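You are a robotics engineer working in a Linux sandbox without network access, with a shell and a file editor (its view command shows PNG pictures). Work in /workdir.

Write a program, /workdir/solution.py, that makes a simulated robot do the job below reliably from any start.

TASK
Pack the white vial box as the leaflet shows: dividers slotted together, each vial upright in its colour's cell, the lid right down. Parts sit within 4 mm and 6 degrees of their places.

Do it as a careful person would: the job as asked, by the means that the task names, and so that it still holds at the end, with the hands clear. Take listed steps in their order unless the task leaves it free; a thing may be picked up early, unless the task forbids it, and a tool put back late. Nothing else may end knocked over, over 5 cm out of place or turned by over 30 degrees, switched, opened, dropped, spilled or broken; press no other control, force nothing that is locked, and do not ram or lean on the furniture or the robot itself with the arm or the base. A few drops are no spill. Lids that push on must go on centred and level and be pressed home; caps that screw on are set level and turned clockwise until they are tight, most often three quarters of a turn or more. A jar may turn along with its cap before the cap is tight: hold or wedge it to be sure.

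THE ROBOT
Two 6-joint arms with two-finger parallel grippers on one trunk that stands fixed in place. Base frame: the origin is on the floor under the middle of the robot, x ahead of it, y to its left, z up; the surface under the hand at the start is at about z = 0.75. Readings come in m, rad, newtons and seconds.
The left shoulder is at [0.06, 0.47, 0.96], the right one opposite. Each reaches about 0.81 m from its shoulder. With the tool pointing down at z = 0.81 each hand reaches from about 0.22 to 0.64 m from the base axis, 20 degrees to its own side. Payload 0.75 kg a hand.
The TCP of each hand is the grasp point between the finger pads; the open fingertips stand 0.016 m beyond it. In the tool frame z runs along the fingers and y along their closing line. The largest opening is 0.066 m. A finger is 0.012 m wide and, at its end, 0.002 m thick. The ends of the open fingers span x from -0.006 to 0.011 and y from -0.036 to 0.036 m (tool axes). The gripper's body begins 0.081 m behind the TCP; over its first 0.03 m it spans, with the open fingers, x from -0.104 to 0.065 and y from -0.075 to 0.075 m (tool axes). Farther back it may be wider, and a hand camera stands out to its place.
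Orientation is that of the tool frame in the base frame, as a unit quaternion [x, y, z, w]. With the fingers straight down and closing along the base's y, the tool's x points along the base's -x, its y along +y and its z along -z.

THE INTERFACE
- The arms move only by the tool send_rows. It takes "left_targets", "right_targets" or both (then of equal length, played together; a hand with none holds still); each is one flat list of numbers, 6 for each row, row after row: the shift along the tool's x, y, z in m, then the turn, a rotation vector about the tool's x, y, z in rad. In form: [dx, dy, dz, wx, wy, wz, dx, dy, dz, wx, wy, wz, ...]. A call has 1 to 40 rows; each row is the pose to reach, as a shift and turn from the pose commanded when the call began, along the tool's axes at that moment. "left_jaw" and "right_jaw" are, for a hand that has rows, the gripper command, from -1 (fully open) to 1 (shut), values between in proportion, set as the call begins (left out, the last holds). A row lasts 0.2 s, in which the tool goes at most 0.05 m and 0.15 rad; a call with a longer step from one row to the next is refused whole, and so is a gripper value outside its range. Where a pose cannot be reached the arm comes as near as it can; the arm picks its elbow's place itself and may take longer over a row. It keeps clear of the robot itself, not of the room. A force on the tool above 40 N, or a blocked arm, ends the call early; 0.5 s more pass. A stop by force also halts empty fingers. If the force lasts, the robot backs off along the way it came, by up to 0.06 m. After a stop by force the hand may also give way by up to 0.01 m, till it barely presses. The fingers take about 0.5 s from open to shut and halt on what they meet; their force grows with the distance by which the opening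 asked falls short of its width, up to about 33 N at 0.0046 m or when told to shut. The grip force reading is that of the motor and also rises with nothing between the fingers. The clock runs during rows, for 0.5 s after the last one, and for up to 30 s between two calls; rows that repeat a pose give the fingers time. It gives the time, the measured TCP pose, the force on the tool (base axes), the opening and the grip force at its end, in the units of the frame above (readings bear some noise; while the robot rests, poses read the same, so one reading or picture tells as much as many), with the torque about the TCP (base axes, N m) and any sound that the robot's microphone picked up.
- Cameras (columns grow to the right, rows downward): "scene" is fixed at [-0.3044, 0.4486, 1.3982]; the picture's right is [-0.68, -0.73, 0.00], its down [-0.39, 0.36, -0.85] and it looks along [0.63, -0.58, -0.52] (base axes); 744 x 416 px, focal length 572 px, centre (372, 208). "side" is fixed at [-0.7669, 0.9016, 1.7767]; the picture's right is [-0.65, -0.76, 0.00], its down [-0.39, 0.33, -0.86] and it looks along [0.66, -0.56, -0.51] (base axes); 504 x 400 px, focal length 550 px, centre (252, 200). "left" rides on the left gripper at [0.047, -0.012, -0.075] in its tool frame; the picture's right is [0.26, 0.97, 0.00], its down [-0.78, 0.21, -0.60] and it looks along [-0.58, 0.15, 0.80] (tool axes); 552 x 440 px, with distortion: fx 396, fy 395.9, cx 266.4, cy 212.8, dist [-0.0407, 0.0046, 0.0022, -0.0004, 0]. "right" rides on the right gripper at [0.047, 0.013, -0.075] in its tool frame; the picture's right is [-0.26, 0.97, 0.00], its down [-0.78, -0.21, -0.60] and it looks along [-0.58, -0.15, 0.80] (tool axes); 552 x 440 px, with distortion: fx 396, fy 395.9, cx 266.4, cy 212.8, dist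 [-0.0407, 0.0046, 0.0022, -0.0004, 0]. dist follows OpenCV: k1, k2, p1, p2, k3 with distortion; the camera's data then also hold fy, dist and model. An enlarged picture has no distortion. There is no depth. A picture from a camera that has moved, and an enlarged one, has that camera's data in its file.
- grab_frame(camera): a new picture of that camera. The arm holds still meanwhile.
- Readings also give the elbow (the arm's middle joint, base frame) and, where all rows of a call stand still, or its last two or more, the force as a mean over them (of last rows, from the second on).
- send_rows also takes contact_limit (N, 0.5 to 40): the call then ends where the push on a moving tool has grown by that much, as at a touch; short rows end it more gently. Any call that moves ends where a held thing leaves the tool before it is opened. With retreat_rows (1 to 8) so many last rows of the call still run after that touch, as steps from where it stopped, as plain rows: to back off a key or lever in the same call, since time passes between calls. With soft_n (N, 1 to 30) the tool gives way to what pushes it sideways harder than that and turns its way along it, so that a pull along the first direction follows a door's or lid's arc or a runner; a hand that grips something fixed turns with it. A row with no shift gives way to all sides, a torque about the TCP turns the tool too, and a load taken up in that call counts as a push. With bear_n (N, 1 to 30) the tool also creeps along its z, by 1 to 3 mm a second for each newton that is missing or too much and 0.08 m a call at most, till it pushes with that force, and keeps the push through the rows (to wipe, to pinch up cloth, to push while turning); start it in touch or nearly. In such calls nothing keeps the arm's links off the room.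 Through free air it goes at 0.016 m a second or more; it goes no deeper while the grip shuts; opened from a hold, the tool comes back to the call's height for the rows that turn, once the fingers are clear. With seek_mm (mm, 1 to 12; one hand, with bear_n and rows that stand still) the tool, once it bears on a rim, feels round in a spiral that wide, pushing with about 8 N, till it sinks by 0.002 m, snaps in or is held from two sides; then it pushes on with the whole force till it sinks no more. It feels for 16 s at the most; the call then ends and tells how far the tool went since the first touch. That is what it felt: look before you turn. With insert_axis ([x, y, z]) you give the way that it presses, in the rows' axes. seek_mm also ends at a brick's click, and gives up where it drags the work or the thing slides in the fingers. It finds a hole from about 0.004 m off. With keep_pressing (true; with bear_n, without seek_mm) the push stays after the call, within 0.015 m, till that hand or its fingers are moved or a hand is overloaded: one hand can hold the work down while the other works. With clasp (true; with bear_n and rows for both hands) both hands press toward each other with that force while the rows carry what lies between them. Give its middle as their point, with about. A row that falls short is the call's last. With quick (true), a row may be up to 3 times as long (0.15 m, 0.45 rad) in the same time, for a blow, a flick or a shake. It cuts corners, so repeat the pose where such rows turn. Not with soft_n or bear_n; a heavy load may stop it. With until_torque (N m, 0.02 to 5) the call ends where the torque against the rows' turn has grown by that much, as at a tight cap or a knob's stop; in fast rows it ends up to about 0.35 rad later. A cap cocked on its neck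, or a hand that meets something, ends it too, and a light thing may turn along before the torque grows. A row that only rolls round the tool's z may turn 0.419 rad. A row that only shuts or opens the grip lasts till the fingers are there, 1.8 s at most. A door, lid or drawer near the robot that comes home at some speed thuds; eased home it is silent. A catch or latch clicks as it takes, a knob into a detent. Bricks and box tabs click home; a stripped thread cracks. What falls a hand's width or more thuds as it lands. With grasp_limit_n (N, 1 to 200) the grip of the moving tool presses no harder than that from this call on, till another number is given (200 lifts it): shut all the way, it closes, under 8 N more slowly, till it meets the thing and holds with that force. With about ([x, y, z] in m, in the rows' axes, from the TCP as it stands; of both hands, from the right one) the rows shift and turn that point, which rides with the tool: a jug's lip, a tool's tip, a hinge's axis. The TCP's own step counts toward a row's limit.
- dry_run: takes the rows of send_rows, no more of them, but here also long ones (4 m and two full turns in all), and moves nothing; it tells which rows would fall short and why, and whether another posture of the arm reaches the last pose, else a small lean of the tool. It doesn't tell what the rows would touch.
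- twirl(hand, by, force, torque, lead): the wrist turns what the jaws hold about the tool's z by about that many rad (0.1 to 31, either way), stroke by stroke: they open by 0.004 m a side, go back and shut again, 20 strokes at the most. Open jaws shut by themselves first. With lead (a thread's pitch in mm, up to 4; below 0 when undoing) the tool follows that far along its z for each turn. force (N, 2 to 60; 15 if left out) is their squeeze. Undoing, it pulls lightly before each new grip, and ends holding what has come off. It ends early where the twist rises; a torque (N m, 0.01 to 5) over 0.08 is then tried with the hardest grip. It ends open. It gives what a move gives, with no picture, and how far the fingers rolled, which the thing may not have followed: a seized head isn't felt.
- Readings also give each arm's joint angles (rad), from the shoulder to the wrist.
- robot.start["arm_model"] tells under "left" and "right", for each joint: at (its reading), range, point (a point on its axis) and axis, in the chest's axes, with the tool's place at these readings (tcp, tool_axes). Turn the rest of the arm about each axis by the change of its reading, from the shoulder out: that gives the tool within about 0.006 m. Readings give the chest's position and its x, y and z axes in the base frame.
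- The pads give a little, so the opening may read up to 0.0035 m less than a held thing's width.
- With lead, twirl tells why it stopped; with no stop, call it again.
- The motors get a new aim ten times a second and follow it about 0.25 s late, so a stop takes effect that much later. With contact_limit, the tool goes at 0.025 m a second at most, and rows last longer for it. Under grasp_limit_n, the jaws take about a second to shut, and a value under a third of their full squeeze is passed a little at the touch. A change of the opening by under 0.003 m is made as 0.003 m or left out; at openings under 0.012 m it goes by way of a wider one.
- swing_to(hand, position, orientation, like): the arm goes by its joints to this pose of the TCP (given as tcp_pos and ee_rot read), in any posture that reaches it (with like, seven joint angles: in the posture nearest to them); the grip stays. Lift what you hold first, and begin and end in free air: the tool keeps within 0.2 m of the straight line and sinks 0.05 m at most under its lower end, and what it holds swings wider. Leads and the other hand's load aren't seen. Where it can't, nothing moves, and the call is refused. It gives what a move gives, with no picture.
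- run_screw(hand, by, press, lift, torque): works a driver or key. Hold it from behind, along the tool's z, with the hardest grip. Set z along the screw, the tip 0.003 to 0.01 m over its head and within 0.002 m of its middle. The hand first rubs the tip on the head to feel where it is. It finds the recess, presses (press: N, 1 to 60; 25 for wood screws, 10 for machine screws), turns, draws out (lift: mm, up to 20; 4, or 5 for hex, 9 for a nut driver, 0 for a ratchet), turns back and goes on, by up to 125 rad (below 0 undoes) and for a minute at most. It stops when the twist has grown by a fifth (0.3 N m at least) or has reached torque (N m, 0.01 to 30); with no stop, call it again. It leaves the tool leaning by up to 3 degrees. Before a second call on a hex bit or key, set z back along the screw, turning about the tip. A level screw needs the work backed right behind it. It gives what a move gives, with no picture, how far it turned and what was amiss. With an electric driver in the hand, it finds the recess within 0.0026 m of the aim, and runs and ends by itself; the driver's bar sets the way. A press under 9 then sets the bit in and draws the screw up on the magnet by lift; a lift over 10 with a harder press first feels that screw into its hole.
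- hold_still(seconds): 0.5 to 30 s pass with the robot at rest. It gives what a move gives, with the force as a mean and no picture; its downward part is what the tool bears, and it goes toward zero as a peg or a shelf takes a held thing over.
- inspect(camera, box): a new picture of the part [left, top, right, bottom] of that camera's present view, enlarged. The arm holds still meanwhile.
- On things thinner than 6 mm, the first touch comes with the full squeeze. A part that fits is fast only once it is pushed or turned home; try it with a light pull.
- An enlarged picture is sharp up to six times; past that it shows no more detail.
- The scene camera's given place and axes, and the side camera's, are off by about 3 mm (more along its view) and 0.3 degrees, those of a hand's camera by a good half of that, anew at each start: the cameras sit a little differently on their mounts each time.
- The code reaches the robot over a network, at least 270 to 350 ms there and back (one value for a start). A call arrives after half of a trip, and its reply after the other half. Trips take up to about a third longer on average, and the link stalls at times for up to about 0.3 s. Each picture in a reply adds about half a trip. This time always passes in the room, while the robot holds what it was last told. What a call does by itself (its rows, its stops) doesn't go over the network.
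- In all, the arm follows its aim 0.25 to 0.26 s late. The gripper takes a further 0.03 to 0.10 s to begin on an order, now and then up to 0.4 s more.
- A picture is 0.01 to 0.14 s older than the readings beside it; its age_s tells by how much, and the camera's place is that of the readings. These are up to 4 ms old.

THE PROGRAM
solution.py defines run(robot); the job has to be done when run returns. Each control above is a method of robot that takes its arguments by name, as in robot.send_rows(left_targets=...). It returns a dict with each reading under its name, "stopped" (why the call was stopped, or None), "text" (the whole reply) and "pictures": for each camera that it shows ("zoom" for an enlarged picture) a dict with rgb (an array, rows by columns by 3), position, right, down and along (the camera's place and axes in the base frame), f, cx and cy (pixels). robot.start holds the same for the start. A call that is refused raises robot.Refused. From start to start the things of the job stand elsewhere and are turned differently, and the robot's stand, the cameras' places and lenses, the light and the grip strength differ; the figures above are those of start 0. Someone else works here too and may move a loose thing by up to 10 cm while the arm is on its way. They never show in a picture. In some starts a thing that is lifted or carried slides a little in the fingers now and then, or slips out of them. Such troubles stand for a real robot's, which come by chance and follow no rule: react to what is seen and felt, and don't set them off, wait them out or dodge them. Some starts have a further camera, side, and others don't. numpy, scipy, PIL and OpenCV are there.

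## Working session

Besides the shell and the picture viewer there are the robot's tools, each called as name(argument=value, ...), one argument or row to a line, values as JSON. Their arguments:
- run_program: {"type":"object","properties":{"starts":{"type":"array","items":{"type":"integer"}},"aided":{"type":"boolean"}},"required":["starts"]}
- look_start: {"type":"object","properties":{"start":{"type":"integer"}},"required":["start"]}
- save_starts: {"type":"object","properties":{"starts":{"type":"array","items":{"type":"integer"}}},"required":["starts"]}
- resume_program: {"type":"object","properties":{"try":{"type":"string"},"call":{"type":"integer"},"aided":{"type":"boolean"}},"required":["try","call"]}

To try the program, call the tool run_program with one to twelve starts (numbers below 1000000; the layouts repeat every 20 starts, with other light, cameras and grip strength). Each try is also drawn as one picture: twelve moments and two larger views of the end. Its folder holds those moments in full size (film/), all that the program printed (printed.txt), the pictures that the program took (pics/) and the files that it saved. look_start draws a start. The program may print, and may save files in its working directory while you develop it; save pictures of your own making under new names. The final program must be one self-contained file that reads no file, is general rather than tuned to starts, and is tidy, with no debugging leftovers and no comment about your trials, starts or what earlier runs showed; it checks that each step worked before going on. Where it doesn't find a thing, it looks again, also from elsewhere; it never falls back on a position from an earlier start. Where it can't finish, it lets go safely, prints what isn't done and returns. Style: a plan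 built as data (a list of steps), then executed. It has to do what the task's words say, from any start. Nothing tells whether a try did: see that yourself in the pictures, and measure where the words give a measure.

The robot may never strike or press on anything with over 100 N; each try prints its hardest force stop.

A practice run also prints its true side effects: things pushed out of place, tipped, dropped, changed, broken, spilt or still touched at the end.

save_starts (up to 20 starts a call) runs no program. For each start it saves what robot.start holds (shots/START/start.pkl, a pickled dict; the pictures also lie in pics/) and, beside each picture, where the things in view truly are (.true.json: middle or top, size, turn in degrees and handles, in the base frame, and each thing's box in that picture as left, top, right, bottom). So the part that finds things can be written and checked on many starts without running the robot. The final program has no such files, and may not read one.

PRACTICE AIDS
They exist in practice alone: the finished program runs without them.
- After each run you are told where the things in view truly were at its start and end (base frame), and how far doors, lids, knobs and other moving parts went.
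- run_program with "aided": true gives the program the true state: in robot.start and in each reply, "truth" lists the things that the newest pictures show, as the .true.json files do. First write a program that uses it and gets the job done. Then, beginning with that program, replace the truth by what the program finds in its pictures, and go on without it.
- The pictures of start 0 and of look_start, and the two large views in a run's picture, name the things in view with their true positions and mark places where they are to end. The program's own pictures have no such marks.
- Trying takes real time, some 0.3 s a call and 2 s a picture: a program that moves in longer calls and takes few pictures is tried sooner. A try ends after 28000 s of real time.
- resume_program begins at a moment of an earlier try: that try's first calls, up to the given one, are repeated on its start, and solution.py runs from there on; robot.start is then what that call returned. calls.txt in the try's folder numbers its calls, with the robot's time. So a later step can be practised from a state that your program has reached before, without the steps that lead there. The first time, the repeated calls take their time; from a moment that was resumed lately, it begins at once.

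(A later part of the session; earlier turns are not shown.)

run_program(
  starts=[1003,2044,3065,4086,5107,6130,7151,8172,9194,10216,11237,12259],
)

```text
start 1003: the program ran to its end; ended at 1082 s after 696 calls; force stops 0; side effects: none; picture: runs/043_start1003/film.png
truly, at the start (base frame, m): white vial box middle [0.366, -0.039, 0.778], turned -94.0 degrees; long card divider middle [0.315, -0.268, 0.78], turned -96.0 degrees; short card divider middle [0.254, -0.216, 0.78], turned -96.0 degrees; short card divider middle [0.248, -0.281, 0.78], turned -96.0 degrees; short card divider middle [0.241, -0.347, 0.78], turned -96.0 degrees; white box lid middle [0.49, -0.211, 0.775], turned 91.0 degrees; red sealed vial middle [0.372, 0.215, 0.793], turned -90.0 degrees; red sealed vial middle [0.308, 0.165, 0.793], turned -90.0 degrees; yellow sealed vial middle [0.308, 0.265, 0.793], turned -90.0 degrees; yellow sealed vial middle [0.28, 0.029, 0.789], turned -179.0 degrees; green sealed vial middle [0.236, 0.064, 0.789], turned -6.0 degrees; green sealed vial middle [0.324, 0.372, 0.789], turned 143.0 degrees; blue sealed vial middle [0.372, 0.165, 0.793], turned -90.0 degrees; blue sealed vial middle [0.308, 0.215, 0.793], turned -90.0 degrees; vial box leaflet middle [0.58, 0.23, 0.883], turned -94.0 degrees; vial stand middle [0.34, 0.19, 0.761], turned -90.0 degrees
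truly, at the end (base frame, m): white vial box middle [0.331, -0.082, 0.778], turned -92.0 degrees; long card divider middle [0.331, -0.082, 0.778], turned -92.0 degrees; short card divider middle [0.331, -0.083, 0.778], turned 179.0 degrees; short card divider middle [0.332, -0.055, 0.778], turned -3.0 degrees; short card divider middle [0.33, -0.109, 0.778], turned -2.0 degrees; white box lid middle [0.332, -0.082, 0.809], turned 88.0 degrees; red sealed vial middle [0.347, -0.043, 0.792], turned 164.0 degrees; yellow sealed vial middle [0.318, -0.07, 0.792], turned -156.0 degrees; yellow sealed vial middle [0.345, -0.069, 0.792], turned -165.0 degrees; green sealed vial middle [0.317, -0.096, 0.792], turned 167.0 degrees; blue sealed vial middle [0.316, -0.123, 0.792], turned -126.0 degrees; divider holder middle [0.32, -0.289, 0.759], turned -96.0 degrees; vial stand middle [0.339, 0.191, 0.761], turned -90.0 degrees; headspace cap middle [0.555, -0.364, 0.821], turned -90.0 degrees; headspace cap middle [0.563, -0.312, 0.821], turned -90.0 degrees; headspace cap middle [0.555, -0.26, 0.821], turned -90.0 degrees
The box is packed.

start 2044: the program ran to its end; ended at 1144 s after 722 calls; force stops 0; side effects: none; picture: runs/043_start2044/film.png
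truly, at the start (base frame, m): white vial box middle [0.367, -0.06, 0.778], turned -107.0 degrees; long card divider middle [0.322, -0.275, 0.78], turned -84.0 degrees; short card divider middle [0.253, -0.235, 0.78], turned -84.0 degrees; short card divider middle [0.259, -0.301, 0.78], turned -84.0 degrees; short card divider middle [0.266, -0.367, 0.78], turned -84.0 degrees; white box lid middle [0.422, -0.276, 0.78], turned -106.0 degrees; red sealed vial middle [0.372, 0.215, 0.793], turned -90.0 degrees; red sealed vial middle [0.308, 0.165, 0.793], turned -90.0 degrees; yellow sealed vial middle [0.308, 0.265, 0.793], turned -90.0 degrees; yellow sealed vial middle [0.306, 0.04, 0.789], turned 103.0 degrees; green sealed vial middle [0.308, 0.115, 0.793], turned -90.0 degrees; green sealed vial middle [0.35, 0.366, 0.789], turned -157.0 degrees; blue sealed vial middle [0.372, 0.165, 0.793], turned -90.0 degrees; blue sealed vial middle [0.308, 0.215, 0.793], turned -90.0 degrees; vial stand middle [0.34, 0.19, 0.761], turned -90.0 degrees; vial box leaflet middle [0.589, 0.204, 0.883], turned -96.0 degrees
truly, at the end (base frame, m): white vial box middle [0.351, -0.091, 0.778], turned -108.0 degrees; long card divider middle [0.35, -0.091, 0.778], turned -108.0 degrees; short card divider middle [0.342, -0.117, 0.778], turned -20.0 degrees; short card divider middle [0.35, -0.092, 0.778], turned -18.0 degrees; short card divider middle [0.358, -0.066, 0.778], turned -18.0 degrees; white box lid middle [0.351, -0.092, 0.809], turned -108.0 degrees; red sealed vial middle [0.375, -0.058, 0.792], turned -172.0 degrees; red sealed vial middle [0.35, -0.048, 0.792], turned -172.0 degrees; yellow sealed vial middle [0.343, -0.076, 0.792], turned -153.0 degrees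; yellow sealed vial middle [0.367, -0.082, 0.792], turned -4.0 degrees; green sealed vial middle [0.334, -0.101, 0.792], turned -130.0 degrees; blue sealed vial middle [0.325, -0.126, 0.792], turned -43.0 degrees; blue sealed vial middle [0.352, -0.135, 0.792], turned 147.0 degrees; divider holder middle [0.331, -0.294, 0.759], turned -84.0 degrees; vial stand middle [0.338, 0.191, 0.761], turned -90.0 degrees; headspace cap middle [0.563, -0.312, 0.821], turned -90.0 degrees
The box is packed.

start 3065: the program ran to its end; ended at 1036 s after 645 calls; force stops 0; side effects: none; picture: runs/043_start3065/film.png
truly, at the start (base frame, m): white vial box middle [0.42, -0.2, 0.778], turned -90.0 degrees; long card divider middle [0.362, -0.41, 0.78], turned -82.0 degrees; short card divider middle [0.291, -0.374, 0.78], turned -82.0 degrees; short card divider middle [0.301, -0.439, 0.78], turned -82.0 degrees; short card divider middle [0.31, -0.505, 0.78], turned -82.0 degrees; white box lid middle [0.493, -0.366, 0.78], turned 169.0 degrees; red sealed vial middle [0.422, 0.065, 0.793], turned -90.0 degrees; red sealed vial middle [0.358, 0.015, 0.793], turned -90.0 degrees; yellow sealed vial middle [0.358, 0.115, 0.793], turned -90.0 degrees; yellow sealed vial middle [0.301, -0.137, 0.789], turned 163.0 degrees; green sealed vial middle [0.358, -0.035, 0.793], turned -90.0 degrees; green sealed vial middle [0.422, 0.115, 0.793], turned -90.0 degrees; blue sealed vial middle [0.422, 0.015, 0.793], turned -90.0 degrees; blue sealed vial middle [0.358, 0.065, 0.793], turned -90.0 degrees; vial stand middle [0.39, 0.04, 0.761], turned -90.0 degrees; divider holder middle [0.375, -0.429, 0.759], turned -82.0 degrees
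truly, at the end (base frame, m): white vial box middle [0.407, -0.204, 0.778], turned -91.0 degrees; long card divider middle [0.407, -0.205, 0.778], turned -91.0 degrees; short card divider middle [0.407, -0.204, 0.778], turned 178.0 degrees; short card divider middle [0.407, -0.232, 0.778], turned -1.0 degrees; short card divider middle [0.408, -0.178, 0.778], turned -1.0 degrees; white box lid middle [0.407, -0.204, 0.809], turned -91.0 degrees; red sealed vial middle [0.393, -0.163, 0.792], turned 60.0 degrees; red sealed vial middle [0.422, -0.164, 0.792], turned -177.0 degrees; yellow sealed vial middle [0.393, -0.191, 0.792], turned -87.0 degrees; yellow sealed vial middle [0.421, -0.191, 0.792], turned -61.0 degrees; green sealed vial middle [0.421, -0.217, 0.792], turned 163.0 degrees; green sealed vial middle [0.394, -0.217, 0.792], turned -66.0 degrees; blue sealed vial middle [0.393, -0.245, 0.792], turned -106.0 degrees; blue sealed vial middle [0.42, -0.244, 0.792], turned -147.0 degrees; divider holder middle [0.372, -0.429, 0.759], turned -82.0 degrees; headspace cap middle [0.605, -0.41, 0.821], turned -90.0 degrees
The box is packed.

start 4086: the program ran to its end; ended at 1171 s after 719 calls; force stops 0; side effects: none; picture: runs/043_start4086/film.png
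truly, at the start (base frame, m): white vial box middle [0.419, -0.115, 0.778], turned -74.0 degrees; long card divider middle [0.381, -0.316, 0.78], turned -86.0 degrees; short card divider middle [0.313, -0.274, 0.78], turned -86.0 degrees; short card divider middle [0.318, -0.34, 0.78], turned -86.0 degrees; short card divider middle [0.322, -0.406, 0.78], turned -86.0 degrees; white box lid middle [0.509, -0.371, 0.78], turned -20.0 degrees; red sealed vial middle [0.422, 0.165, 0.793], turned -90.0 degrees; red sealed vial middle [0.358, 0.115, 0.793], turned -90.0 degrees; yellow sealed vial middle [0.358, 0.215, 0.793], turned -90.0 degrees; yellow sealed vial middle [0.422, 0.065, 0.793], turned -90.0 degrees; green sealed vial middle [0.402, -0.007, 0.789], turned 9.0 degrees; green sealed vial middle [0.285, 0.196, 0.789], turned -177.0 degrees; blue sealed vial middle [0.422, 0.115, 0.793], turned -90.0 degrees; blue sealed vial middle [0.358, 0.165, 0.793], turned -90.0 degrees; vial stand middle [0.39, 0.14, 0.761], turned -90.0 degrees; vial box leaflet middle [0.684, 0.119, 0.883], turned -91.0 degrees
truly, at the end (base frame, m): white vial box middle [0.39, -0.129, 0.778], turned -73.0 degrees; long card divider middle [0.39, -0.129, 0.778], turned -73.0 degrees; short card divider middle [0.39, -0.129, 0.778], turned 17.0 degrees; short card divider middle [0.398, -0.154, 0.778], turned 16.0 degrees; short card divider middle [0.382, -0.102, 0.778], turned 17.0 degrees; white box lid middle [0.391, -0.128, 0.809], turned -73.0 degrees; red sealed vial middle [0.365, -0.093, 0.792], turned -117.0 degrees; red sealed vial middle [0.391, -0.087, 0.792], turned -177.0 degrees; yellow sealed vial middle [0.4, -0.113, 0.792], turned -117.0 degrees; yellow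 sealed vial middle [0.374, -0.119, 0.792], turned -66.0 degrees; green sealed vial middle [0.382, -0.146, 0.792], turned 3.0 degrees; green sealed vial middle [0.407, -0.138, 0.792], turned 55.0 degrees; blue sealed vial middle [0.414, -0.164, 0.792], turned -116.0 degrees; blue sealed vial middle [0.39, -0.17, 0.792], turned -46.0 degrees; divider holder middle [0.39, -0.336, 0.759], turned -86.0 degrees; vial stand middle [0.39, 0.14, 0.761], turned -90.0 degrees
The box is packed.

start 5107: the program ran to its end; ended at 1102 s after 694 calls; force stops 0; side effects: none; picture: runs/043_start5107/film.png
truly, at the start (base frame, m): white vial box middle [0.372, -0.061, 0.778], turned -79.0 degrees; long card divider middle [0.306, -0.267, 0.78], turned -86.0 degrees; short card divider middle [0.238, -0.226, 0.78], turned -86.0 degrees; short card divider middle [0.243, -0.292, 0.78], turned -86.0 degrees; short card divider middle [0.248, -0.358, 0.78], turned -86.0 degrees; white box lid middle [0.401, -0.243, 0.78], turned 23.0 degrees; red sealed vial middle [0.372, 0.215, 0.793], turned -90.0 degrees; red sealed vial middle [0.308, 0.165, 0.793], turned -90.0 degrees; yellow sealed vial middle [0.308, 0.265, 0.793], turned -90.0 degrees; yellow sealed vial middle [0.372, 0.115, 0.793], turned -90.0 degrees; green sealed vial middle [0.263, 0.05, 0.789], turned -52.0 degrees; green sealed vial middle [0.372, 0.265, 0.793], turned -90.0 degrees; blue sealed vial middle [0.372, 0.165, 0.793], turned -90.0 degrees; blue sealed vial middle [0.308, 0.215, 0.793], turned -90.0 degrees; headspace cap middle [0.555, -0.26, 0.821], turned -90.0 degrees; vial cap middle [0.554, -0.143, 0.782], turned -90.0 degrees
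truly, at the end (base frame, m): white vial box middle [0.336, -0.084, 0.778], turned -80.0 degrees; long card divider middle [0.336, -0.084, 0.778], turned -80.0 degrees; short card divider middle [0.341, -0.111, 0.778], turned -170.0 degrees; short card divider middle [0.332, -0.058, 0.778], turned -170.0 degrees; short card divider middle [0.336, -0.085, 0.778], turned 10.0 degrees; white box lid middle [0.336, -0.084, 0.809], turned 100.0 degrees; red sealed vial middle [0.342, -0.042, 0.792], turned 156.0 degrees; red sealed vial middle [0.315, -0.047, 0.792], turned -104.0 degrees; yellow sealed vial middle [0.32, -0.074, 0.792], turned -165.0 degrees; yellow sealed vial middle [0.346, -0.069, 0.792], turned -104.0 degrees; green sealed vial middle [0.326, -0.1, 0.792], turned -66.0 degrees; green sealed vial middle [0.351, -0.096, 0.792], turned -124.0 degrees; blue sealed vial middle [0.33, -0.126, 0.792], turned -124.0 degrees; blue sealed vial middle [0.356, -0.122, 0.792], turned -143.0 degrees; divider holder middle [0.317, -0.287, 0.759], turned -85.0 degrees; vial stand middle [0.34, 0.19, 0.761], turned -90.0 degrees
The box is packed.

start 6130: the program ran to its end; ended at 1196 s after 709 calls; force stops 0; side effects: none; picture: runs/043_start6130/film.png
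truly, at the start (base frame, m): white vial box middle [0.368, 0.0, 0.778], turned -108.0 degrees; long card divider middle [0.336, -0.219, 0.78], turned -85.0 degrees; short card divider middle [0.267, -0.18, 0.78], turned -85.0 degrees; short card divider middle [0.274, -0.246, 0.78], turned -85.0 degrees; short card divider middle [0.28, -0.311, 0.78], turned -85.0 degrees; white box lid middle [0.464, -0.231, 0.78], turned 33.0 degrees; red sealed vial middle [0.372, 0.265, 0.793], turned -90.0 degrees; red sealed vial middle [0.308, 0.215, 0.793], turned -90.0 degrees; yellow sealed vial middle [0.308, 0.315, 0.793], turned -90.0 degrees; yellow sealed vial middle [0.372, 0.165, 0.793], turned -90.0 degrees; green sealed vial middle [0.279, 0.109, 0.789], turned -152.0 degrees; green sealed vial middle [0.369, 0.354, 0.789], turned 104.0 degrees; blue sealed vial middle [0.372, 0.215, 0.793], turned -90.0 degrees; blue sealed vial middle [0.308, 0.265, 0.793], turned -90.0 degrees; divider holder middle [0.348, -0.238, 0.759], turned -85.0 degrees; headspace cap middle [0.555, -0.21, 0.821], turned -90.0 degrees
truly, at the end (base frame, m): white vial box middle [0.291, -0.054, 0.778], turned -108.0 degrees; long card divider middle [0.291, -0.054, 0.778], turned -108.0 degrees; short card divider middle [0.291, -0.054, 0.778], turned -18.0 degrees; short card divider middle [0.283, -0.079, 0.778], turned -19.0 degrees; short card divider middle [0.299, -0.028, 0.778], turned -17.0 degrees; white box lid middle [0.29, -0.053, 0.809], turned 72.0 degrees; red sealed vial middle [0.291, -0.01, 0.792], turned -101.0 degrees; red sealed vial middle [0.315, -0.019, 0.792], turned -173.0 degrees; yellow sealed vial middle [0.281, -0.037, 0.792], turned -119.0 degrees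; yellow sealed vial middle [0.307, -0.046, 0.792], turned -103.0 degrees; green sealed vial middle [0.299, -0.07, 0.792], turned -165.0 degrees; green sealed vial middle [0.274, -0.062, 0.792], turned 50.0 degrees; blue sealed vial middle [0.265, -0.089, 0.792], turned 147.0 degrees; blue sealed vial middle [0.29, -0.095, 0.792], turned -123.0 degrees; vial stand middle [0.339, 0.241, 0.761], turned -90.0 degrees; divider holder middle [0.346, -0.239, 0.759], turned -85.0 degrees
The box is packed.

start 7151: the program ran to its end; ended at 1346 s after 801 calls; force stops 0; side effects: none; picture: runs/043_start7151/film.png
truly, at the start (base frame, m): white vial box middle [0.471, -0.011, 0.778], turned -96.0 degrees; long card divider middle [0.414, -0.227, 0.78], turned -98.0 degrees; short card divider middle [0.357, -0.172, 0.78], turned -98.0 degrees; short card divider middle [0.347, -0.237, 0.78], turned -98.0 degrees; short card divider middle [0.338, -0.302, 0.78], turned -98.0 degrees; white box lid middle [0.547, -0.18, 0.779], turned 35.0 degrees; red sealed vial middle [0.472, 0.265, 0.793], turned -90.0 degrees; red sealed vial middle [0.408, 0.215, 0.793], turned -90.0 degrees; yellow sealed vial middle [0.408, 0.315, 0.793], turned -90.0 degrees; yellow sealed vial middle [0.472, 0.165, 0.793], turned -90.0 degrees; green sealed vial middle [0.436, 0.124, 0.789], turned -113.0 degrees; green sealed vial middle [0.475, 0.44, 0.789], turned 3.0 degrees; blue sealed vial middle [0.472, 0.215, 0.793], turned -90.0 degrees; blue sealed vial middle [0.408, 0.265, 0.793], turned -90.0 degrees; vial stand middle [0.44, 0.24, 0.761], turned -90.0 degrees; divider holder middle [0.421, -0.248, 0.759], turned -98.0 degrees
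truly, at the end (base frame, m): white vial box middle [0.291, -0.051, 0.778], turned -96.0 degrees; long card divider middle [0.291, -0.05, 0.778], turned 84.0 degrees; short card divider middle [0.291, -0.051, 0.778], turned -7.0 degrees; short card divider middle [0.288, -0.077, 0.778], turned -8.0 degrees; short card divider middle [0.294, -0.024, 0.778], turned -6.0 degrees; white box lid middle [0.292, -0.05, 0.809], turned 84.0 degrees; red sealed vial middle [0.281, -0.009, 0.792], turned 159.0 degrees; red sealed vial middle [0.309, -0.012, 0.792], turned 179.0 degrees; yellow sealed vial middle [0.306, -0.038, 0.792], turned -21.0 degrees; yellow sealed vial middle [0.279, -0.034, 0.792], turned -91.0 degrees; green sealed vial middle [0.304, -0.065, 0.792], turned 138.0 degrees; green sealed vial middle [0.276, -0.061, 0.792], turned 43.0 degrees; blue sealed vial middle [0.273, -0.087, 0.792], turned -31.0 degrees; blue sealed vial middle [0.299, -0.091, 0.792], turned 119.0 degrees; divider holder middle [0.419, -0.249, 0.759], turned -98.0 degrees; vial stand middle [0.438, 0.241, 0.761], turned -90.0 degrees
The box is packed.

start 8172: the program ran to its end; ended at 1075 s after 688 calls; force stops 0; side effects: none; picture: runs/043_start8172/film.png
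truly, at the start (base frame, m): white vial box middle [0.419, -0.063, 0.778], turned -95.0 degrees; long card divider middle [0.383, -0.265, 0.78], turned -92.0 degrees; short card divider middle [0.319, -0.217, 0.78], turned -92.0 degrees; short card divider middle [0.317, -0.283, 0.78], turned -92.0 degrees; short card divider middle [0.315, -0.349, 0.78], turned -92.0 degrees; white box lid middle [0.531, -0.299, 0.779], turned -107.0 degrees; red sealed vial middle [0.422, 0.215, 0.793], turned -90.0 degrees; red sealed vial middle [0.358, 0.165, 0.793], turned -90.0 degrees; yellow sealed vial middle [0.358, 0.265, 0.793], turned -90.0 degrees; yellow sealed vial middle [0.413, 0.059, 0.789], turned 67.0 degrees; green sealed vial middle [0.235, -0.028, 0.789], turned -139.0 degrees; green sealed vial middle [0.422, 0.265, 0.793], turned -90.0 degrees; blue sealed vial middle [0.422, 0.165, 0.793], turned -90.0 degrees; blue sealed vial middle [0.358, 0.215, 0.793], turned -90.0 degrees; vial stand middle [0.39, 0.19, 0.761], turned -90.0 degrees; vial box leaflet middle [0.611, 0.232, 0.883], turned -90.0 degrees
truly, at the end (base frame, m): white vial box middle [0.359, -0.106, 0.778], turned -96.0 degrees; short card divider middle [0.359, -0.106, 0.778], turned -6.0 degrees; short card divider middle [0.356, -0.133, 0.778], turned -6.0 degrees; short card divider middle [0.362, -0.08, 0.778], turned -6.0 degrees; white box lid middle [0.36, -0.106, 0.809], turned -96.0 degrees; red sealed vial middle [0.377, -0.067, 0.792], turned 179.0 degrees; red sealed vial middle [0.349, -0.063, 0.792], turned 179.0 degrees; yellow sealed vial middle [0.374, -0.094, 0.792], turned -1.0 degrees; yellow sealed vial middle [0.347, -0.092, 0.792], turned -4.0 degrees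; green sealed vial middle [0.371, -0.121, 0.792], turned -169.0 degrees; green sealed vial middle [0.345, -0.118, 0.792], turned -70.0 degrees; blue sealed vial middle [0.342, -0.145, 0.792], turned -50.0 degrees; blue sealed vial middle [0.369, -0.148, 0.792], turned 140.0 degrees; divider holder middle [0.39, -0.285, 0.759], turned -92.0 degrees; vial stand middle [0.389, 0.191, 0.761], turned -90.0 degrees; headspace cap middle [0.605, -0.364, 0.821], turned -90.0 degrees
The box is packed.

start 9194: the program ran to its end; ended at 1283 s after 780 calls; force stops 0; side effects: none; picture: runs/043_start9194/film.png
truly, at the start (base frame, m): white vial box middle [0.37, -0.1, 0.778], turned -90.0 degrees; long card divider middle [0.313, -0.325, 0.78], turned -90.0 degrees; short card divider middle [0.248, -0.278, 0.78], turned -90.0 degrees; short card divider middle [0.248, -0.344, 0.78], turned -90.0 degrees; short card divider middle [0.248, -0.41, 0.78], turned -90.0 degrees; white box lid middle [0.449, -0.349, 0.78], turned 143.0 degrees; red sealed vial middle [0.372, 0.165, 0.793], turned -90.0 degrees; red sealed vial middle [0.308, 0.115, 0.793], turned -90.0 degrees; yellow sealed vial middle [0.308, 0.215, 0.793], turned -90.0 degrees; yellow sealed vial middle [0.372, 0.065, 0.793], turned -90.0 degrees; green sealed vial middle [0.295, -0.105, 0.789], turned -141.0 degrees; green sealed vial middle [0.354, 0.254, 0.789], turned -146.0 degrees; blue sealed vial middle [0.372, 0.115, 0.793], turned -90.0 degrees; blue sealed vial middle [0.308, 0.165, 0.793], turned -90.0 degrees; vial stand middle [0.34, 0.14, 0.761], turned -90.0 degrees; vial box leaflet middle [0.606, 0.147, 0.883], turned -94.0 degrees
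truly, at the end (base frame, m): white vial box middle [0.362, -0.105, 0.778], turned -98.0 degrees; long card divider middle [0.362, -0.105, 0.778], turned -98.0 degrees; short card divider middle [0.362, -0.105, 0.778], turned -9.0 degrees; short card divider middle [0.358, -0.132, 0.778], turned -8.0 degrees; short card divider middle [0.366, -0.078, 0.778], turned -9.0 degrees; white box lid middle [0.362, -0.105, 0.809], turned 81.0 degrees; red sealed vial middle [0.38, -0.068, 0.792], turned 173.0 degrees; red sealed vial middle [0.354, -0.063, 0.792], turned -164.0 degrees; yellow sealed vial middle [0.378, -0.094, 0.792], turned 152.0 degrees; yellow sealed vial middle [0.35, -0.091, 0.792], turned -164.0 degrees; green sealed vial middle [0.373, -0.12, 0.792], turned -155.0 degrees; green sealed vial middle [0.347, -0.118, 0.792], turned 159.0 degrees; blue sealed vial middle [0.37, -0.148, 0.792], turned -104.0 degrees; blue sealed vial middle [0.342, -0.143, 0.792], turned -34.0 degrees; divider holder middle [0.312, -0.335, 0.759], turned -90.0 degrees; vial stand middle [0.34, 0.14, 0.761], turned -90.0 degrees
long divider: the box is not where it was
long divider: the divider came down on something
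The box is packed.

start 10216: the program ran to its end; ended at 1080 s after 675 calls; force stops 0; side effects: none; picture: runs/043_start10216/film.png
truly, at the start (base frame, m): white vial box middle [0.369, -0.025, 0.778], turned -75.0 degrees; long card divider middle [0.308, -0.22, 0.78], turned -97.0 degrees; short card divider middle [0.249, -0.167, 0.78], turned -97.0 degrees; short card divider middle [0.241, -0.233, 0.78], turned -97.0 degrees; short card divider middle [0.234, -0.298, 0.78], turned -97.0 degrees; white box lid middle [0.434, -0.291, 0.779], turned 98.0 degrees; red sealed vial middle [0.372, 0.265, 0.793], turned -90.0 degrees; red sealed vial middle [0.308, 0.215, 0.793], turned -90.0 degrees; yellow sealed vial middle [0.308, 0.315, 0.793], turned -90.0 degrees; yellow sealed vial middle [0.372, 0.165, 0.793], turned -90.0 degrees; green sealed vial middle [0.229, 0.015, 0.789], turned 134.0 degrees; green sealed vial middle [0.348, 0.381, 0.789], turned 130.0 degrees; blue sealed vial middle [0.372, 0.215, 0.793], turned -90.0 degrees; blue sealed vial middle [0.308, 0.265, 0.793], turned -90.0 degrees; vial stand middle [0.34, 0.24, 0.761], turned -90.0 degrees; vial box leaflet middle [0.573, 0.285, 0.883], turned -81.0 degrees
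truly, at the end (base frame, m): white vial box middle [0.309, -0.061, 0.778], turned -76.0 degrees; long card divider middle [0.308, -0.061, 0.778], turned -75.0 degrees; short card divider middle [0.309, -0.061, 0.778], turned -166.0 degrees; short card divider middle [0.302, -0.035, 0.778], turned -165.0 degrees; short card divider middle [0.315, -0.087, 0.778], turned -165.0 degrees; white box lid middle [0.308, -0.062, 0.809], turned 104.0 degrees; red sealed vial middle [0.286, -0.025, 0.792], turned -120.0 degrees; red sealed vial middle [0.311, -0.019, 0.792], turned 120.0 degrees; yellow sealed vial middle [0.292, -0.052, 0.792], turned 180.0 degrees; yellow sealed vial middle [0.319, -0.045, 0.792], turned -140.0 degrees; green sealed vial middle [0.325, -0.072, 0.792], turned 104.0 degrees; green sealed vial middle [0.299, -0.077, 0.792], turned 130.0 degrees; blue sealed vial middle [0.306, -0.104, 0.792], turned -120.0 degrees; blue sealed vial middle [0.332, -0.097, 0.792], turned 160.0 degrees; vial stand middle [0.339, 0.241, 0.761], turned -90.0 degrees; divider holder middle [0.314, -0.242, 0.759], turned -97.0 degrees
The box is packed.

start 11237: the program ran to its end; ended at 1236 s after 739 calls; force stops 0; side effects: none; picture: runs/043_start11237/film.png
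truly, at the start (base frame, m): white vial box middle [0.418, -0.049, 0.778], turned -86.0 degrees; long card divider middle [0.356, -0.273, 0.78], turned -104.0 degrees; short card divider middle [0.304, -0.213, 0.78], turned -104.0 degrees; short card divider middle [0.288, -0.277, 0.78], turned -104.0 degrees; short card divider middle [0.272, -0.341, 0.78], turned -104.0 degrees; white box lid middle [0.48, -0.353, 0.779], turned 69.0 degrees; red sealed vial middle [0.422, 0.215, 0.793], turned -90.0 degrees; red sealed vial middle [0.358, 0.165, 0.793], turned -90.0 degrees; yellow sealed vial middle [0.358, 0.265, 0.793], turned -90.0 degrees; yellow sealed vial middle [0.422, 0.115, 0.793], turned -90.0 degrees; green sealed vial middle [0.359, 0.055, 0.789], turned 33.0 degrees; green sealed vial middle [0.422, 0.265, 0.793], turned -90.0 degrees; blue sealed vial middle [0.422, 0.165, 0.793], turned -90.0 degrees; blue sealed vial middle [0.358, 0.215, 0.793], turned -90.0 degrees; divider holder middle [0.361, -0.295, 0.759], turned -104.0 degrees; vial cap middle [0.604, -0.1, 0.782], turned -90.0 degrees
truly, at the end (base frame, m): white vial box middle [0.357, -0.092, 0.778], turned -87.0 degrees; long card divider middle [0.357, -0.092, 0.778], turned -87.0 degrees; short card divider middle [0.359, -0.119, 0.778], turned 2.0 degrees; short card divider middle [0.356, -0.065, 0.778], turned 2.0 degrees; white box lid middle [0.357, -0.092, 0.809], turned 93.0 degrees; red sealed vial middle [0.367, -0.052, 0.792], turned -173.0 degrees; red sealed vial middle [0.341, -0.052, 0.792], turned -152.0 degrees; yellow sealed vial middle [0.343, -0.08, 0.792], turned -153.0 degrees; yellow sealed vial middle [0.37, -0.077, 0.792], turned -84.0 degrees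; green sealed vial middle [0.345, -0.105, 0.792], turned 9.0 degrees; green sealed vial middle [0.372, -0.103, 0.792], turned -132.0 degrees; blue sealed vial middle [0.346, -0.132, 0.792], turned -43.0 degrees; blue sealed vial middle [0.373, -0.131, 0.792], turned -133.0 degrees; divider holder middle [0.361, -0.295, 0.759], turned -104.0 degrees; vial stand middle [0.389, 0.19, 0.761], turned -90.0 degrees; headspace cap middle [0.605, -0.364, 0.821], turned -90.0 degrees
The box is packed.

start 12259: the program ran to its end; ended at 1155 s after 707 calls; force stops 0; side effects: none; picture: runs/043_start12259/film.png
truly, at the start (base frame, m): white vial box middle [0.375, -0.097, 0.778], turned -80.0 degrees; long card divider middle [0.308, -0.313, 0.78], turned -95.0 degrees; short card divider middle [0.247, -0.261, 0.78], turned -95.0 degrees; short card divider middle [0.241, -0.327, 0.78], turned -95.0 degrees; short card divider middle [0.235, -0.392, 0.78], turned -95.0 degrees; white box lid middle [0.426, -0.298, 0.78], turned 97.0 degrees; red sealed vial middle [0.372, 0.165, 0.793], turned -90.0 degrees; red sealed vial middle [0.308, 0.115, 0.793], turned -90.0 degrees; yellow sealed vial middle [0.308, 0.215, 0.793], turned -90.0 degrees; yellow sealed vial middle [0.372, 0.065, 0.793], turned -90.0 degrees; green sealed vial middle [0.301, -0.094, 0.761], turned 98.0 degrees; green sealed vial middle [0.345, 0.252, 0.789], turned -84.0 degrees; blue sealed vial middle [0.372, 0.115, 0.793], turned -90.0 degrees; blue sealed vial middle [0.308, 0.165, 0.793], turned -90.0 degrees; vial stand middle [0.34, 0.14, 0.761], turned -90.0 degrees; vial box leaflet middle [0.588, 0.14, 0.883], turned -85.0 degrees
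truly, at the end (base frame, m): white vial box middle [0.368, -0.103, 0.778], turned -82.0 degrees; long card divider middle [0.368, -0.103, 0.778], turned -82.0 degrees; short card divider middle [0.368, -0.103, 0.778], turned -173.0 degrees; short card divider middle [0.364, -0.077, 0.778], turned 7.0 degrees; short card divider middle [0.372, -0.131, 0.778], turned 8.0 degrees; white box lid middle [0.368, -0.102, 0.809], turned 98.0 degrees; red sealed vial middle [0.35, -0.065, 0.792], turned -108.0 degrees; red sealed vial middle [0.376, -0.061, 0.792], turned -147.0 degrees; yellow sealed vial middle [0.379, -0.088, 0.792], turned -108.0 degrees; yellow sealed vial middle [0.354, -0.092, 0.792], turned -147.0 degrees; green sealed vial middle [0.383, -0.114, 0.792], turned 106.0 degrees; green sealed vial middle [0.357, -0.119, 0.792], turned -142.0 degrees; blue sealed vial middle [0.36, -0.145, 0.792], turned -127.0 degrees; blue sealed vial middle [0.386, -0.143, 0.792], turned -127.0 degrees; divider holder middle [0.316, -0.334, 0.759], turned -95.0 degrees; vial stand middle [0.339, 0.141, 0.761], turned -90.0 degrees
The box is packed.
```

View /workdir/runs/043_start9194/film.png

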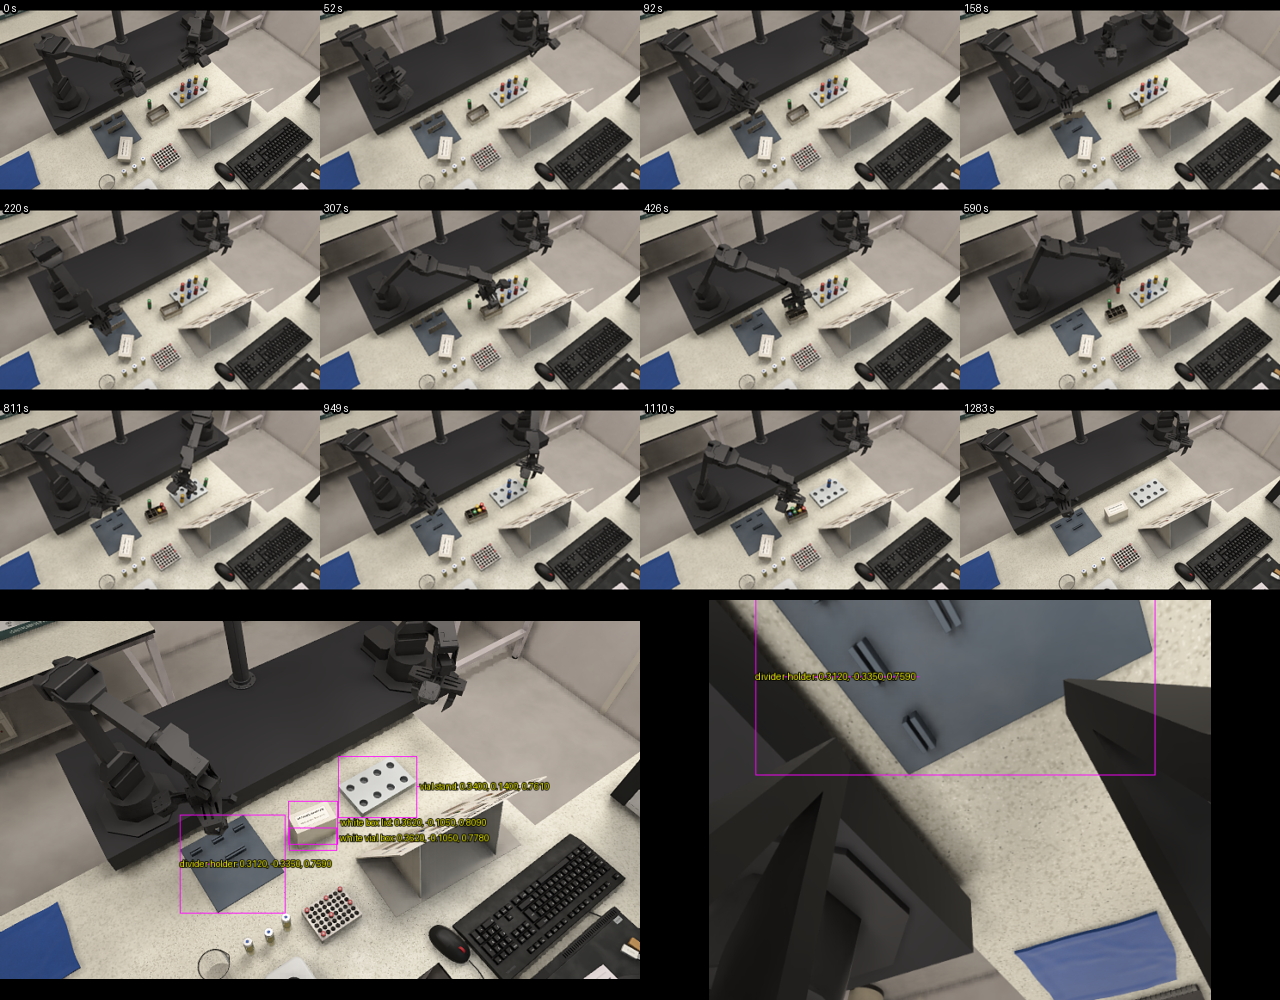

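```bash
cd /workdir/runs/043_start9194 && sed -n '50,150p' calls.txt | awk '{printf "%s:%s:%s ", $1,$2,substr($4,1,5)}'; echo; ls pics/*zoom.png | head -40 | tr '\n' ' '; cd ../043_start1003; ls pics/*zoom.png | tail -8 | tr '\n' ' '
```

```text
50:97.5:inspe 51:125.7:send_ 52:127.6:send_ 53:129.2:hold_ 54:129.5:inspe 55:131.5:send_ 56:132.7:send_ 57:134.6:send_ 58:136.0:send_ 59:137.3:send_ 60:138.7:send_ 61:140.6:send_ 62:142.3:send_ 63:144.5:send_ 64:146.1:hold_ 65:146.4:inspe 66:148.2:hold_ 67:148.6:inspe 68:150.4:hold_ 69:150.8:inspe 70:152.4:send_ 71:154.8:send_ 72:157.6:swing 73:159.1:hold_ 74:159.5:inspe 75:161.9:swing 76:163.4:hold_ 77:163.8:inspe 78:165.7:swing 79:167.2:hold_ 80:167.6:inspe 81:173.0:send_ 82:175.0:send_ 83:176.6:hold_ 84:176.9:inspe 85:179.4:send_ 86:180.9:send_ 87:182.7:send_ 88:184.6:send_ 89:186.1:send_ 90:187.7:send_ 91:189.0:send_ 92:190.2:send_ 93:192.3:send_ 94:193.8:send_ 95:195.4:send_ 96:197.3:send_ 97:198.7:send_ 98:200.4:send_ 99:201.8:send_ 100:203.1:send_ 101:205.2:send_ 102:206.4:send_ 103:208.1:send_ 104:209.3:send_ 105:210.6:send_ 106:212.7:send_ 107:213.9:send_ 108:215.6:send_ 109:216.8:send_ 110:218.1:send_ 111:220.2:send_ 112:221.7:send_ 113:223.3:send_ 114:224.6:send_ 115:225.8:send_ 116:227.7:send_ 117:228.8:send_ 118:230.3:hold_ 119:230.7:inspe 120:233.1:send_ 121:234.4:send_ 122:236.0:send_ 123:237.9:send_ 124:239.2:send_ 125:240.8:send_ 126:242.3:send_ 127:243.5:send_ 128:244.8:send_ 129:247.0:send_ 130:248.3:send_ 131:249.9:send_ 132:251.8:send_ 133:253.0:send_ 134:254.8:send_ 135:256.2:send_ 136:257.5:send_ 137:258.8:send_ 138:261.0:send_ 139:262.2:send_ 140:264.0:send_ 141:265.9:send_ 142:267.1:send_ 143:268.8:send_ 144:270.1:send_ 145:271.3:send_ 146:272.6:send_ 147:274.6:send_ 148:275.9:send_ 149:277.6:send_ 150:279.4:send_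 
pics/003_zoom.png pics/007_zoom.png pics/011_zoom.png pics/014_zoom.png pics/018_zoom.png pics/022_zoom.png pics/025_zoom.png pics/029_zoom.png pics/034_zoom.png pics/038_zoom.png pics/042_zoom.png pics/046_zoom.png pics/051_zoom.png pics/055_zoom.png pics/059_zoom.png pics/063_zoom.png pics/068_zoom.png pics/081_zoom.png pics/084_zoom.png pics/086_zoom.png pics/092_zoom.png pics/095_zoom.png pics/099_zoom.png pics/104_zoom.png pics/143_zoom.png pics/200_zoom.png pics/214_zoom.png pics/217_zoom.png pics/229_zoom.png pics/237_zoom.png pics/248_zoom.png pics/252_zoom.png pics/263_zoom.png pics/271_zoom.png pics/283_zoom.png pics/286_zoom.png pics/298_zoom.png pics/305_zoom.png pics/317_zoom.png pics/320_zoom.png pics/675_zoom.png pics/686_zoom.png pics/705_zoom.png pics/707_zoom.png pics/710_zoom.png pics/713_zoom.png pics/728_zoom.png pics/753_zoom.png 
```

```bash
cd /workdir && grep -n "class Holder" -A26 src/20_shapes.py; grep -n "class Divider" -A30 src/20_shapes.py; cd runs/043_start9194; python3 - <<'E'
import cv2,numpy as np
ims=[cv2.resize(cv2.imread(f'pics/{n}_zoom.png'),(552,440)) for n in ('068','081','084','104','143','200')]
cv2.imwrite('/workdir/v/m9194.png',np.vstack([np.hstack(ims[:3]),np.hstack(ims[3:])]))
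E
sed -n '150,200p' calls.txt | awk '{printf "%s:%s:%s ", $1,$2,substr($4,1,2)}'
```

```text
122:class Holder(Shape):
123-    """The plate with a pair of rails for each divider: x, y and half the rails' length."""
124-
125-    NAME = "divider holder"
126-    SEATS = ((-20, -10, 30), (-66, -75, 15.9), (0, -75, 15.9), (66, -75, 15.9))
127-    HALF, TOP = (100, 110), 5
128-    FRAMES = ((*HALF, TOP),)
129-
130-    def __init__(self):
131-        super().__init__()
132-        self.block(*((-half, half) for half in self.HALF), (0, self.TOP - 0.6))
133-        self.frame(*self.HALF, self.TOP - 0.5, outward=1)
134-        for (x, y, half), side in itertools.product(self.SEATS, (1, -1)):
135-            near, far, top = y + side * 1.5, y + side * 6.4, self.TOP + 13.3
136-            self.block((x - half, x + half), (near, far), (self.TOP, top))
137-            for across, z in ((near, top), (far, top), (far, self.TOP)):
138-                self.line((x - half, across, z), (x + half, across, z))
139-
140-
141-class Stand(Shape):
142-    """The block with holes that the vials stand in."""
143-
144-    NAME = "vial stand"
145-    HALF, TOP, FLOOR = (100, 60), 22, 4
146-    FRAMES = ((*HALF, TOP),)
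147-    HOLES = np.array(list(itertools.product((-75, -25, 25, 75), (-32, 32)))) * MM
148-
81:class Divider(Shape):
82-    """A card that stands on its origin, along x. The long one has slots up, a short one its slot down."""
83-
84-    NAME = "divider"
85-    HEIGHT, HALF_THICK, SLOT = 50, 1.05, 1.4
86-
87-    def __init__(self, half, slots_up):
88-        super().__init__()
89-        self.half = half * MM
90-        top, thick, slot = self.HEIGHT, self.HALF_THICK, self.SLOT
91-        rim = [(half, 0), (half, top - 1.5), (half - 1.5, top)]
92-        for x in slots_up:
93-            rim += [(x + slot + 2.4, top), (x + slot, top - 3), (x + slot, 24.6),
94-                    (x - slot, 24.6), (x - slot, top - 3), (x - slot - 2.4, top)]
95-        rim += [(1.5 - half, top), (-half, top - 1.5), (-half, 0)]
96-        if not slots_up:
97-            rim += [(-slot, 0), (-slot, 25.3), (slot, 25.3), (slot, 0)]
98-        for ((xa, za), (xb, zb)), side in itertools.product(zip(rim, rim[1:] + rim[:1]), (1, -1)):
99-            upper = min(za, zb) >= top - 3
100-            self.line((xa, side * thick, za), (xb, side * thick, zb), (0, -side * upper, upper * 0.2))
101-        for (x, z), end, y in itertools.product((rim[0], *rim[:3]), (1, -1), (-0.6, 0, 0.6)):
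102-            self.line((end * x, y - 0.4, z), (end * x, y + 0.4, z), facing=(end, 0, 0.2 * bool(z)))
103-        cuts, faces = [half + slot, *(slots_up or [0]), -half - slot], (-thick, thick)
104-        if slots_up:
105-            self.block((-half, half), faces, (0, 24.6))
106-        else:
107-            self.block((1.5 - half, half - 1.5), faces, (25.3, top))
108-        for right, left in zip(cuts, cuts[1:]):
109-            self.block((left + slot, right - slot), faces, (0, top - 3))
110-            self.block((left + slot + 2.4, right - slot - 2.4), faces, (0, top))
111-
150:279.4:se 151:280.7:se 152:282.5:se 153:283.9:se 154:285.1:se 155:286.4:se 156:288.7:se 157:289.9:se 158:291.6:se 159:293.4:se 160:294.7:se 161:296.3:se 162:297.6:se 163:298.9:se 164:300.1:se 165:301.4:se 166:303.1:se 167:304.3:se 168:307.4:se 169:308.9:ho 170:309.3:in 171:311.2:se 172:312.7:se 173:314.3:se 174:315.8:se 175:317.0:se 176:318.9:se 177:323.0:se 178:324.5:se 179:326.0:se 180:327.8:se 181:329.1:se 182:330.6:ho 183:331.0:in 184:333.6:se 185:335.2:ho 186:335.5:in 187:337.8:se 188:339.0:se 189:340.9:se 190:342.1:se 191:343.4:se 192:344.6:se 193:346.5:se 194:348.1:se 195:350.4:se 196:352.0:ho 197:352.3:in 198:354.4:se 199:355.9:se 200:357.1:se 
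```

View /workdir/v/m9194.png

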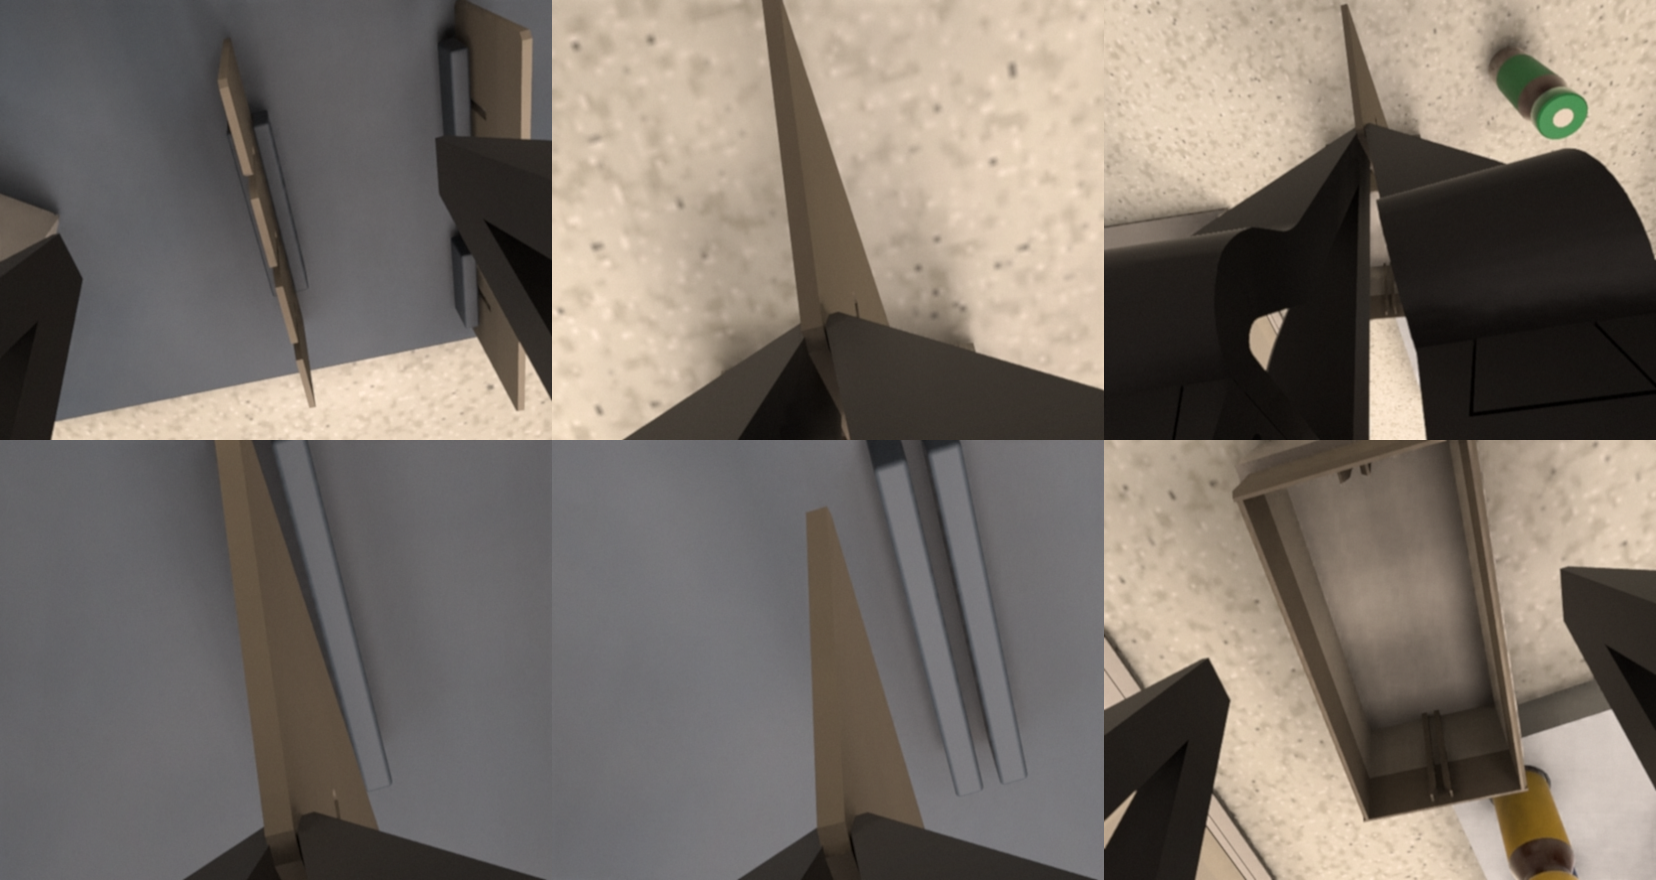

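```bash
cd /workdir; cat x7.py | head -60; grep -n "put_aside\|\.put(" src/*.py
```

```text
# ---- development only: injected troubles (wrong beliefs, deliberate drops), to practise the recoveries
_E = {'pending': None, 'rng': None}
def _elsewhere(P, bodies):
    rng = _E['rng']; c = bodies[0].world()[:3, 3]
    for _ in range(300):
        a = rng.uniform(0, 2 * np.pi); d = np.array([np.cos(a), np.sin(a), 0]) * rng.uniform(.04, .095)
        if .25 < (c + d)[0] < .47 and min(np.linalg.norm((c + d - arm.shoulder)[:2]) for arm in (P.arms if bodies[0].shape not in (BOX, LID, HOLDER) else [P.right])) < .5: break
    M = shift(*c + d) @ turn(z=rng.uniform(-.7, .7)) @ shift(*-c)
    for b in bodies: b.place = M @ b.place
    log('INJECT belief', str(bodies[0]), d / MM)
_cross = Bench.cross
def cross(self, arm, goal, gap=None):
    global EASY_REACH
    e = _E['pending']; body = self.load(arm)
    if e and e[0] == 'drop' and body and (e[1] == arm.side or arm is self.right):
        _E['pending'] = None; self.rise(arm)
        if e[2]: arm.move(shift(*(goal - arm.place)[:3, 3] * e[2]) @ arm.place) if arm.solve(shift(*(goal - arm.place)[:3, 3] * e[2]) @ arm.place) is not None else None
        log('INJECT drop', str(body), arm.side, e[2], body.world()[:3, 3] / MM)
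        arm.grip(min(arm.gap + 6 * MM, arm.OPEN)); arm.grip(0); arm.synced = False
        raise Trouble('(injected) it has left the hand')
    _cross(self, arm, goal, gap)
Bench.cross = cross
_bring = Handler.bring
def bring(self, arm, *a):
    global EASY_REACH
    e = _E['pending']
    if e and e[0] == 'box':
        _E['pending'] = None
        if e[1]: EASY_REACH = max(np.linalg.norm((apply(self.box.world(), CELLS) - self.right.shoulder)[:, :2], axis=1).max() - .012, .47)
        _elsewhere(self, [self.box])
    return _bring(self, arm, *a)
Handler.bring = bring
_co2 = carry_out
def carry_out(P, name, action, args):
    if _E['rng'] is None: _E['rng'] = np.random.default_rng(int(abs(P.left.read[:3, 3].sum() + P.right.read[:3, 3].prod()) * 1e6) + SEED)
    rng = _E['rng']; u = rng.random(); _E['pending'] = None; _T['packer'] = P
    if action is Packer.set_divider:
        if u < .2: _E['pending'] = ('box', True)
        elif u < .27: _elsewhere(P, [P.holder])
    elif action is Packer.pack_vial:
        if u < DROPS: _E['pending'] = ('drop', rng.choice(['left', 'right']), rng.choice([0, .3, .6, .9]))
        elif u < DROPS + .08: _E['pending'] = ('box', rng.random() < .7)
        elif u < DROPS + .14:
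            for v in [v for v in P.on(None) if v.colour == args[0]]: _elsewhere(P, [v])
        elif u < DROPS + .18: _elsewhere(P, [P.stand] + [v for v in P.on(None) if v.shape is VIAL and clearance(v.middle(), P.stand) == 0])
    elif action is Packer.square_dividers and u < .7:
        k = rng.integers(4); x = (-1, 1, -1, 1)[k]; vial = P.occupant(VIAL, shift(x * PITCH / 2, (1, 1, -1, -1)[k] * PITCH / 2)); way = rng.choice([-1, 1])
        log('INJECT swing'); P.grasp(P.right, vial); P.right.move(shift(*P.box.place[:3, 0] * way * 4.5 * MM) @ P.right.place, pace=0.002); P.release(P.right, P.box)
    elif action is Packer.close_box:
        if u < .3: _E['pending'] = ('drop', 'right', rng.choice([0, .3, .6]))
        elif u < .6: _elsewhere(P, [P.lid])
        elif u < .8: _E['pending'] = ('box', False)
    return _co2(P, name, action, args)
SEED, DROPS = 0, .17
src/60_handling.py:259:    def put_aside(self, arm):
src/60_handling.py:263:            self.put(arm, self.holder.place @ body.home[1], self.holder)
src/60_handling.py:284:        self.put(arm, spot)
src/65_steps.py:57:                self.put_aside(arm)
src/65_steps.py:157:        self.put_aside(arm)
src/65_steps.py:233:            self.put(arm, spot)
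src/65_steps.py:286:            self.put_aside(arm)
```

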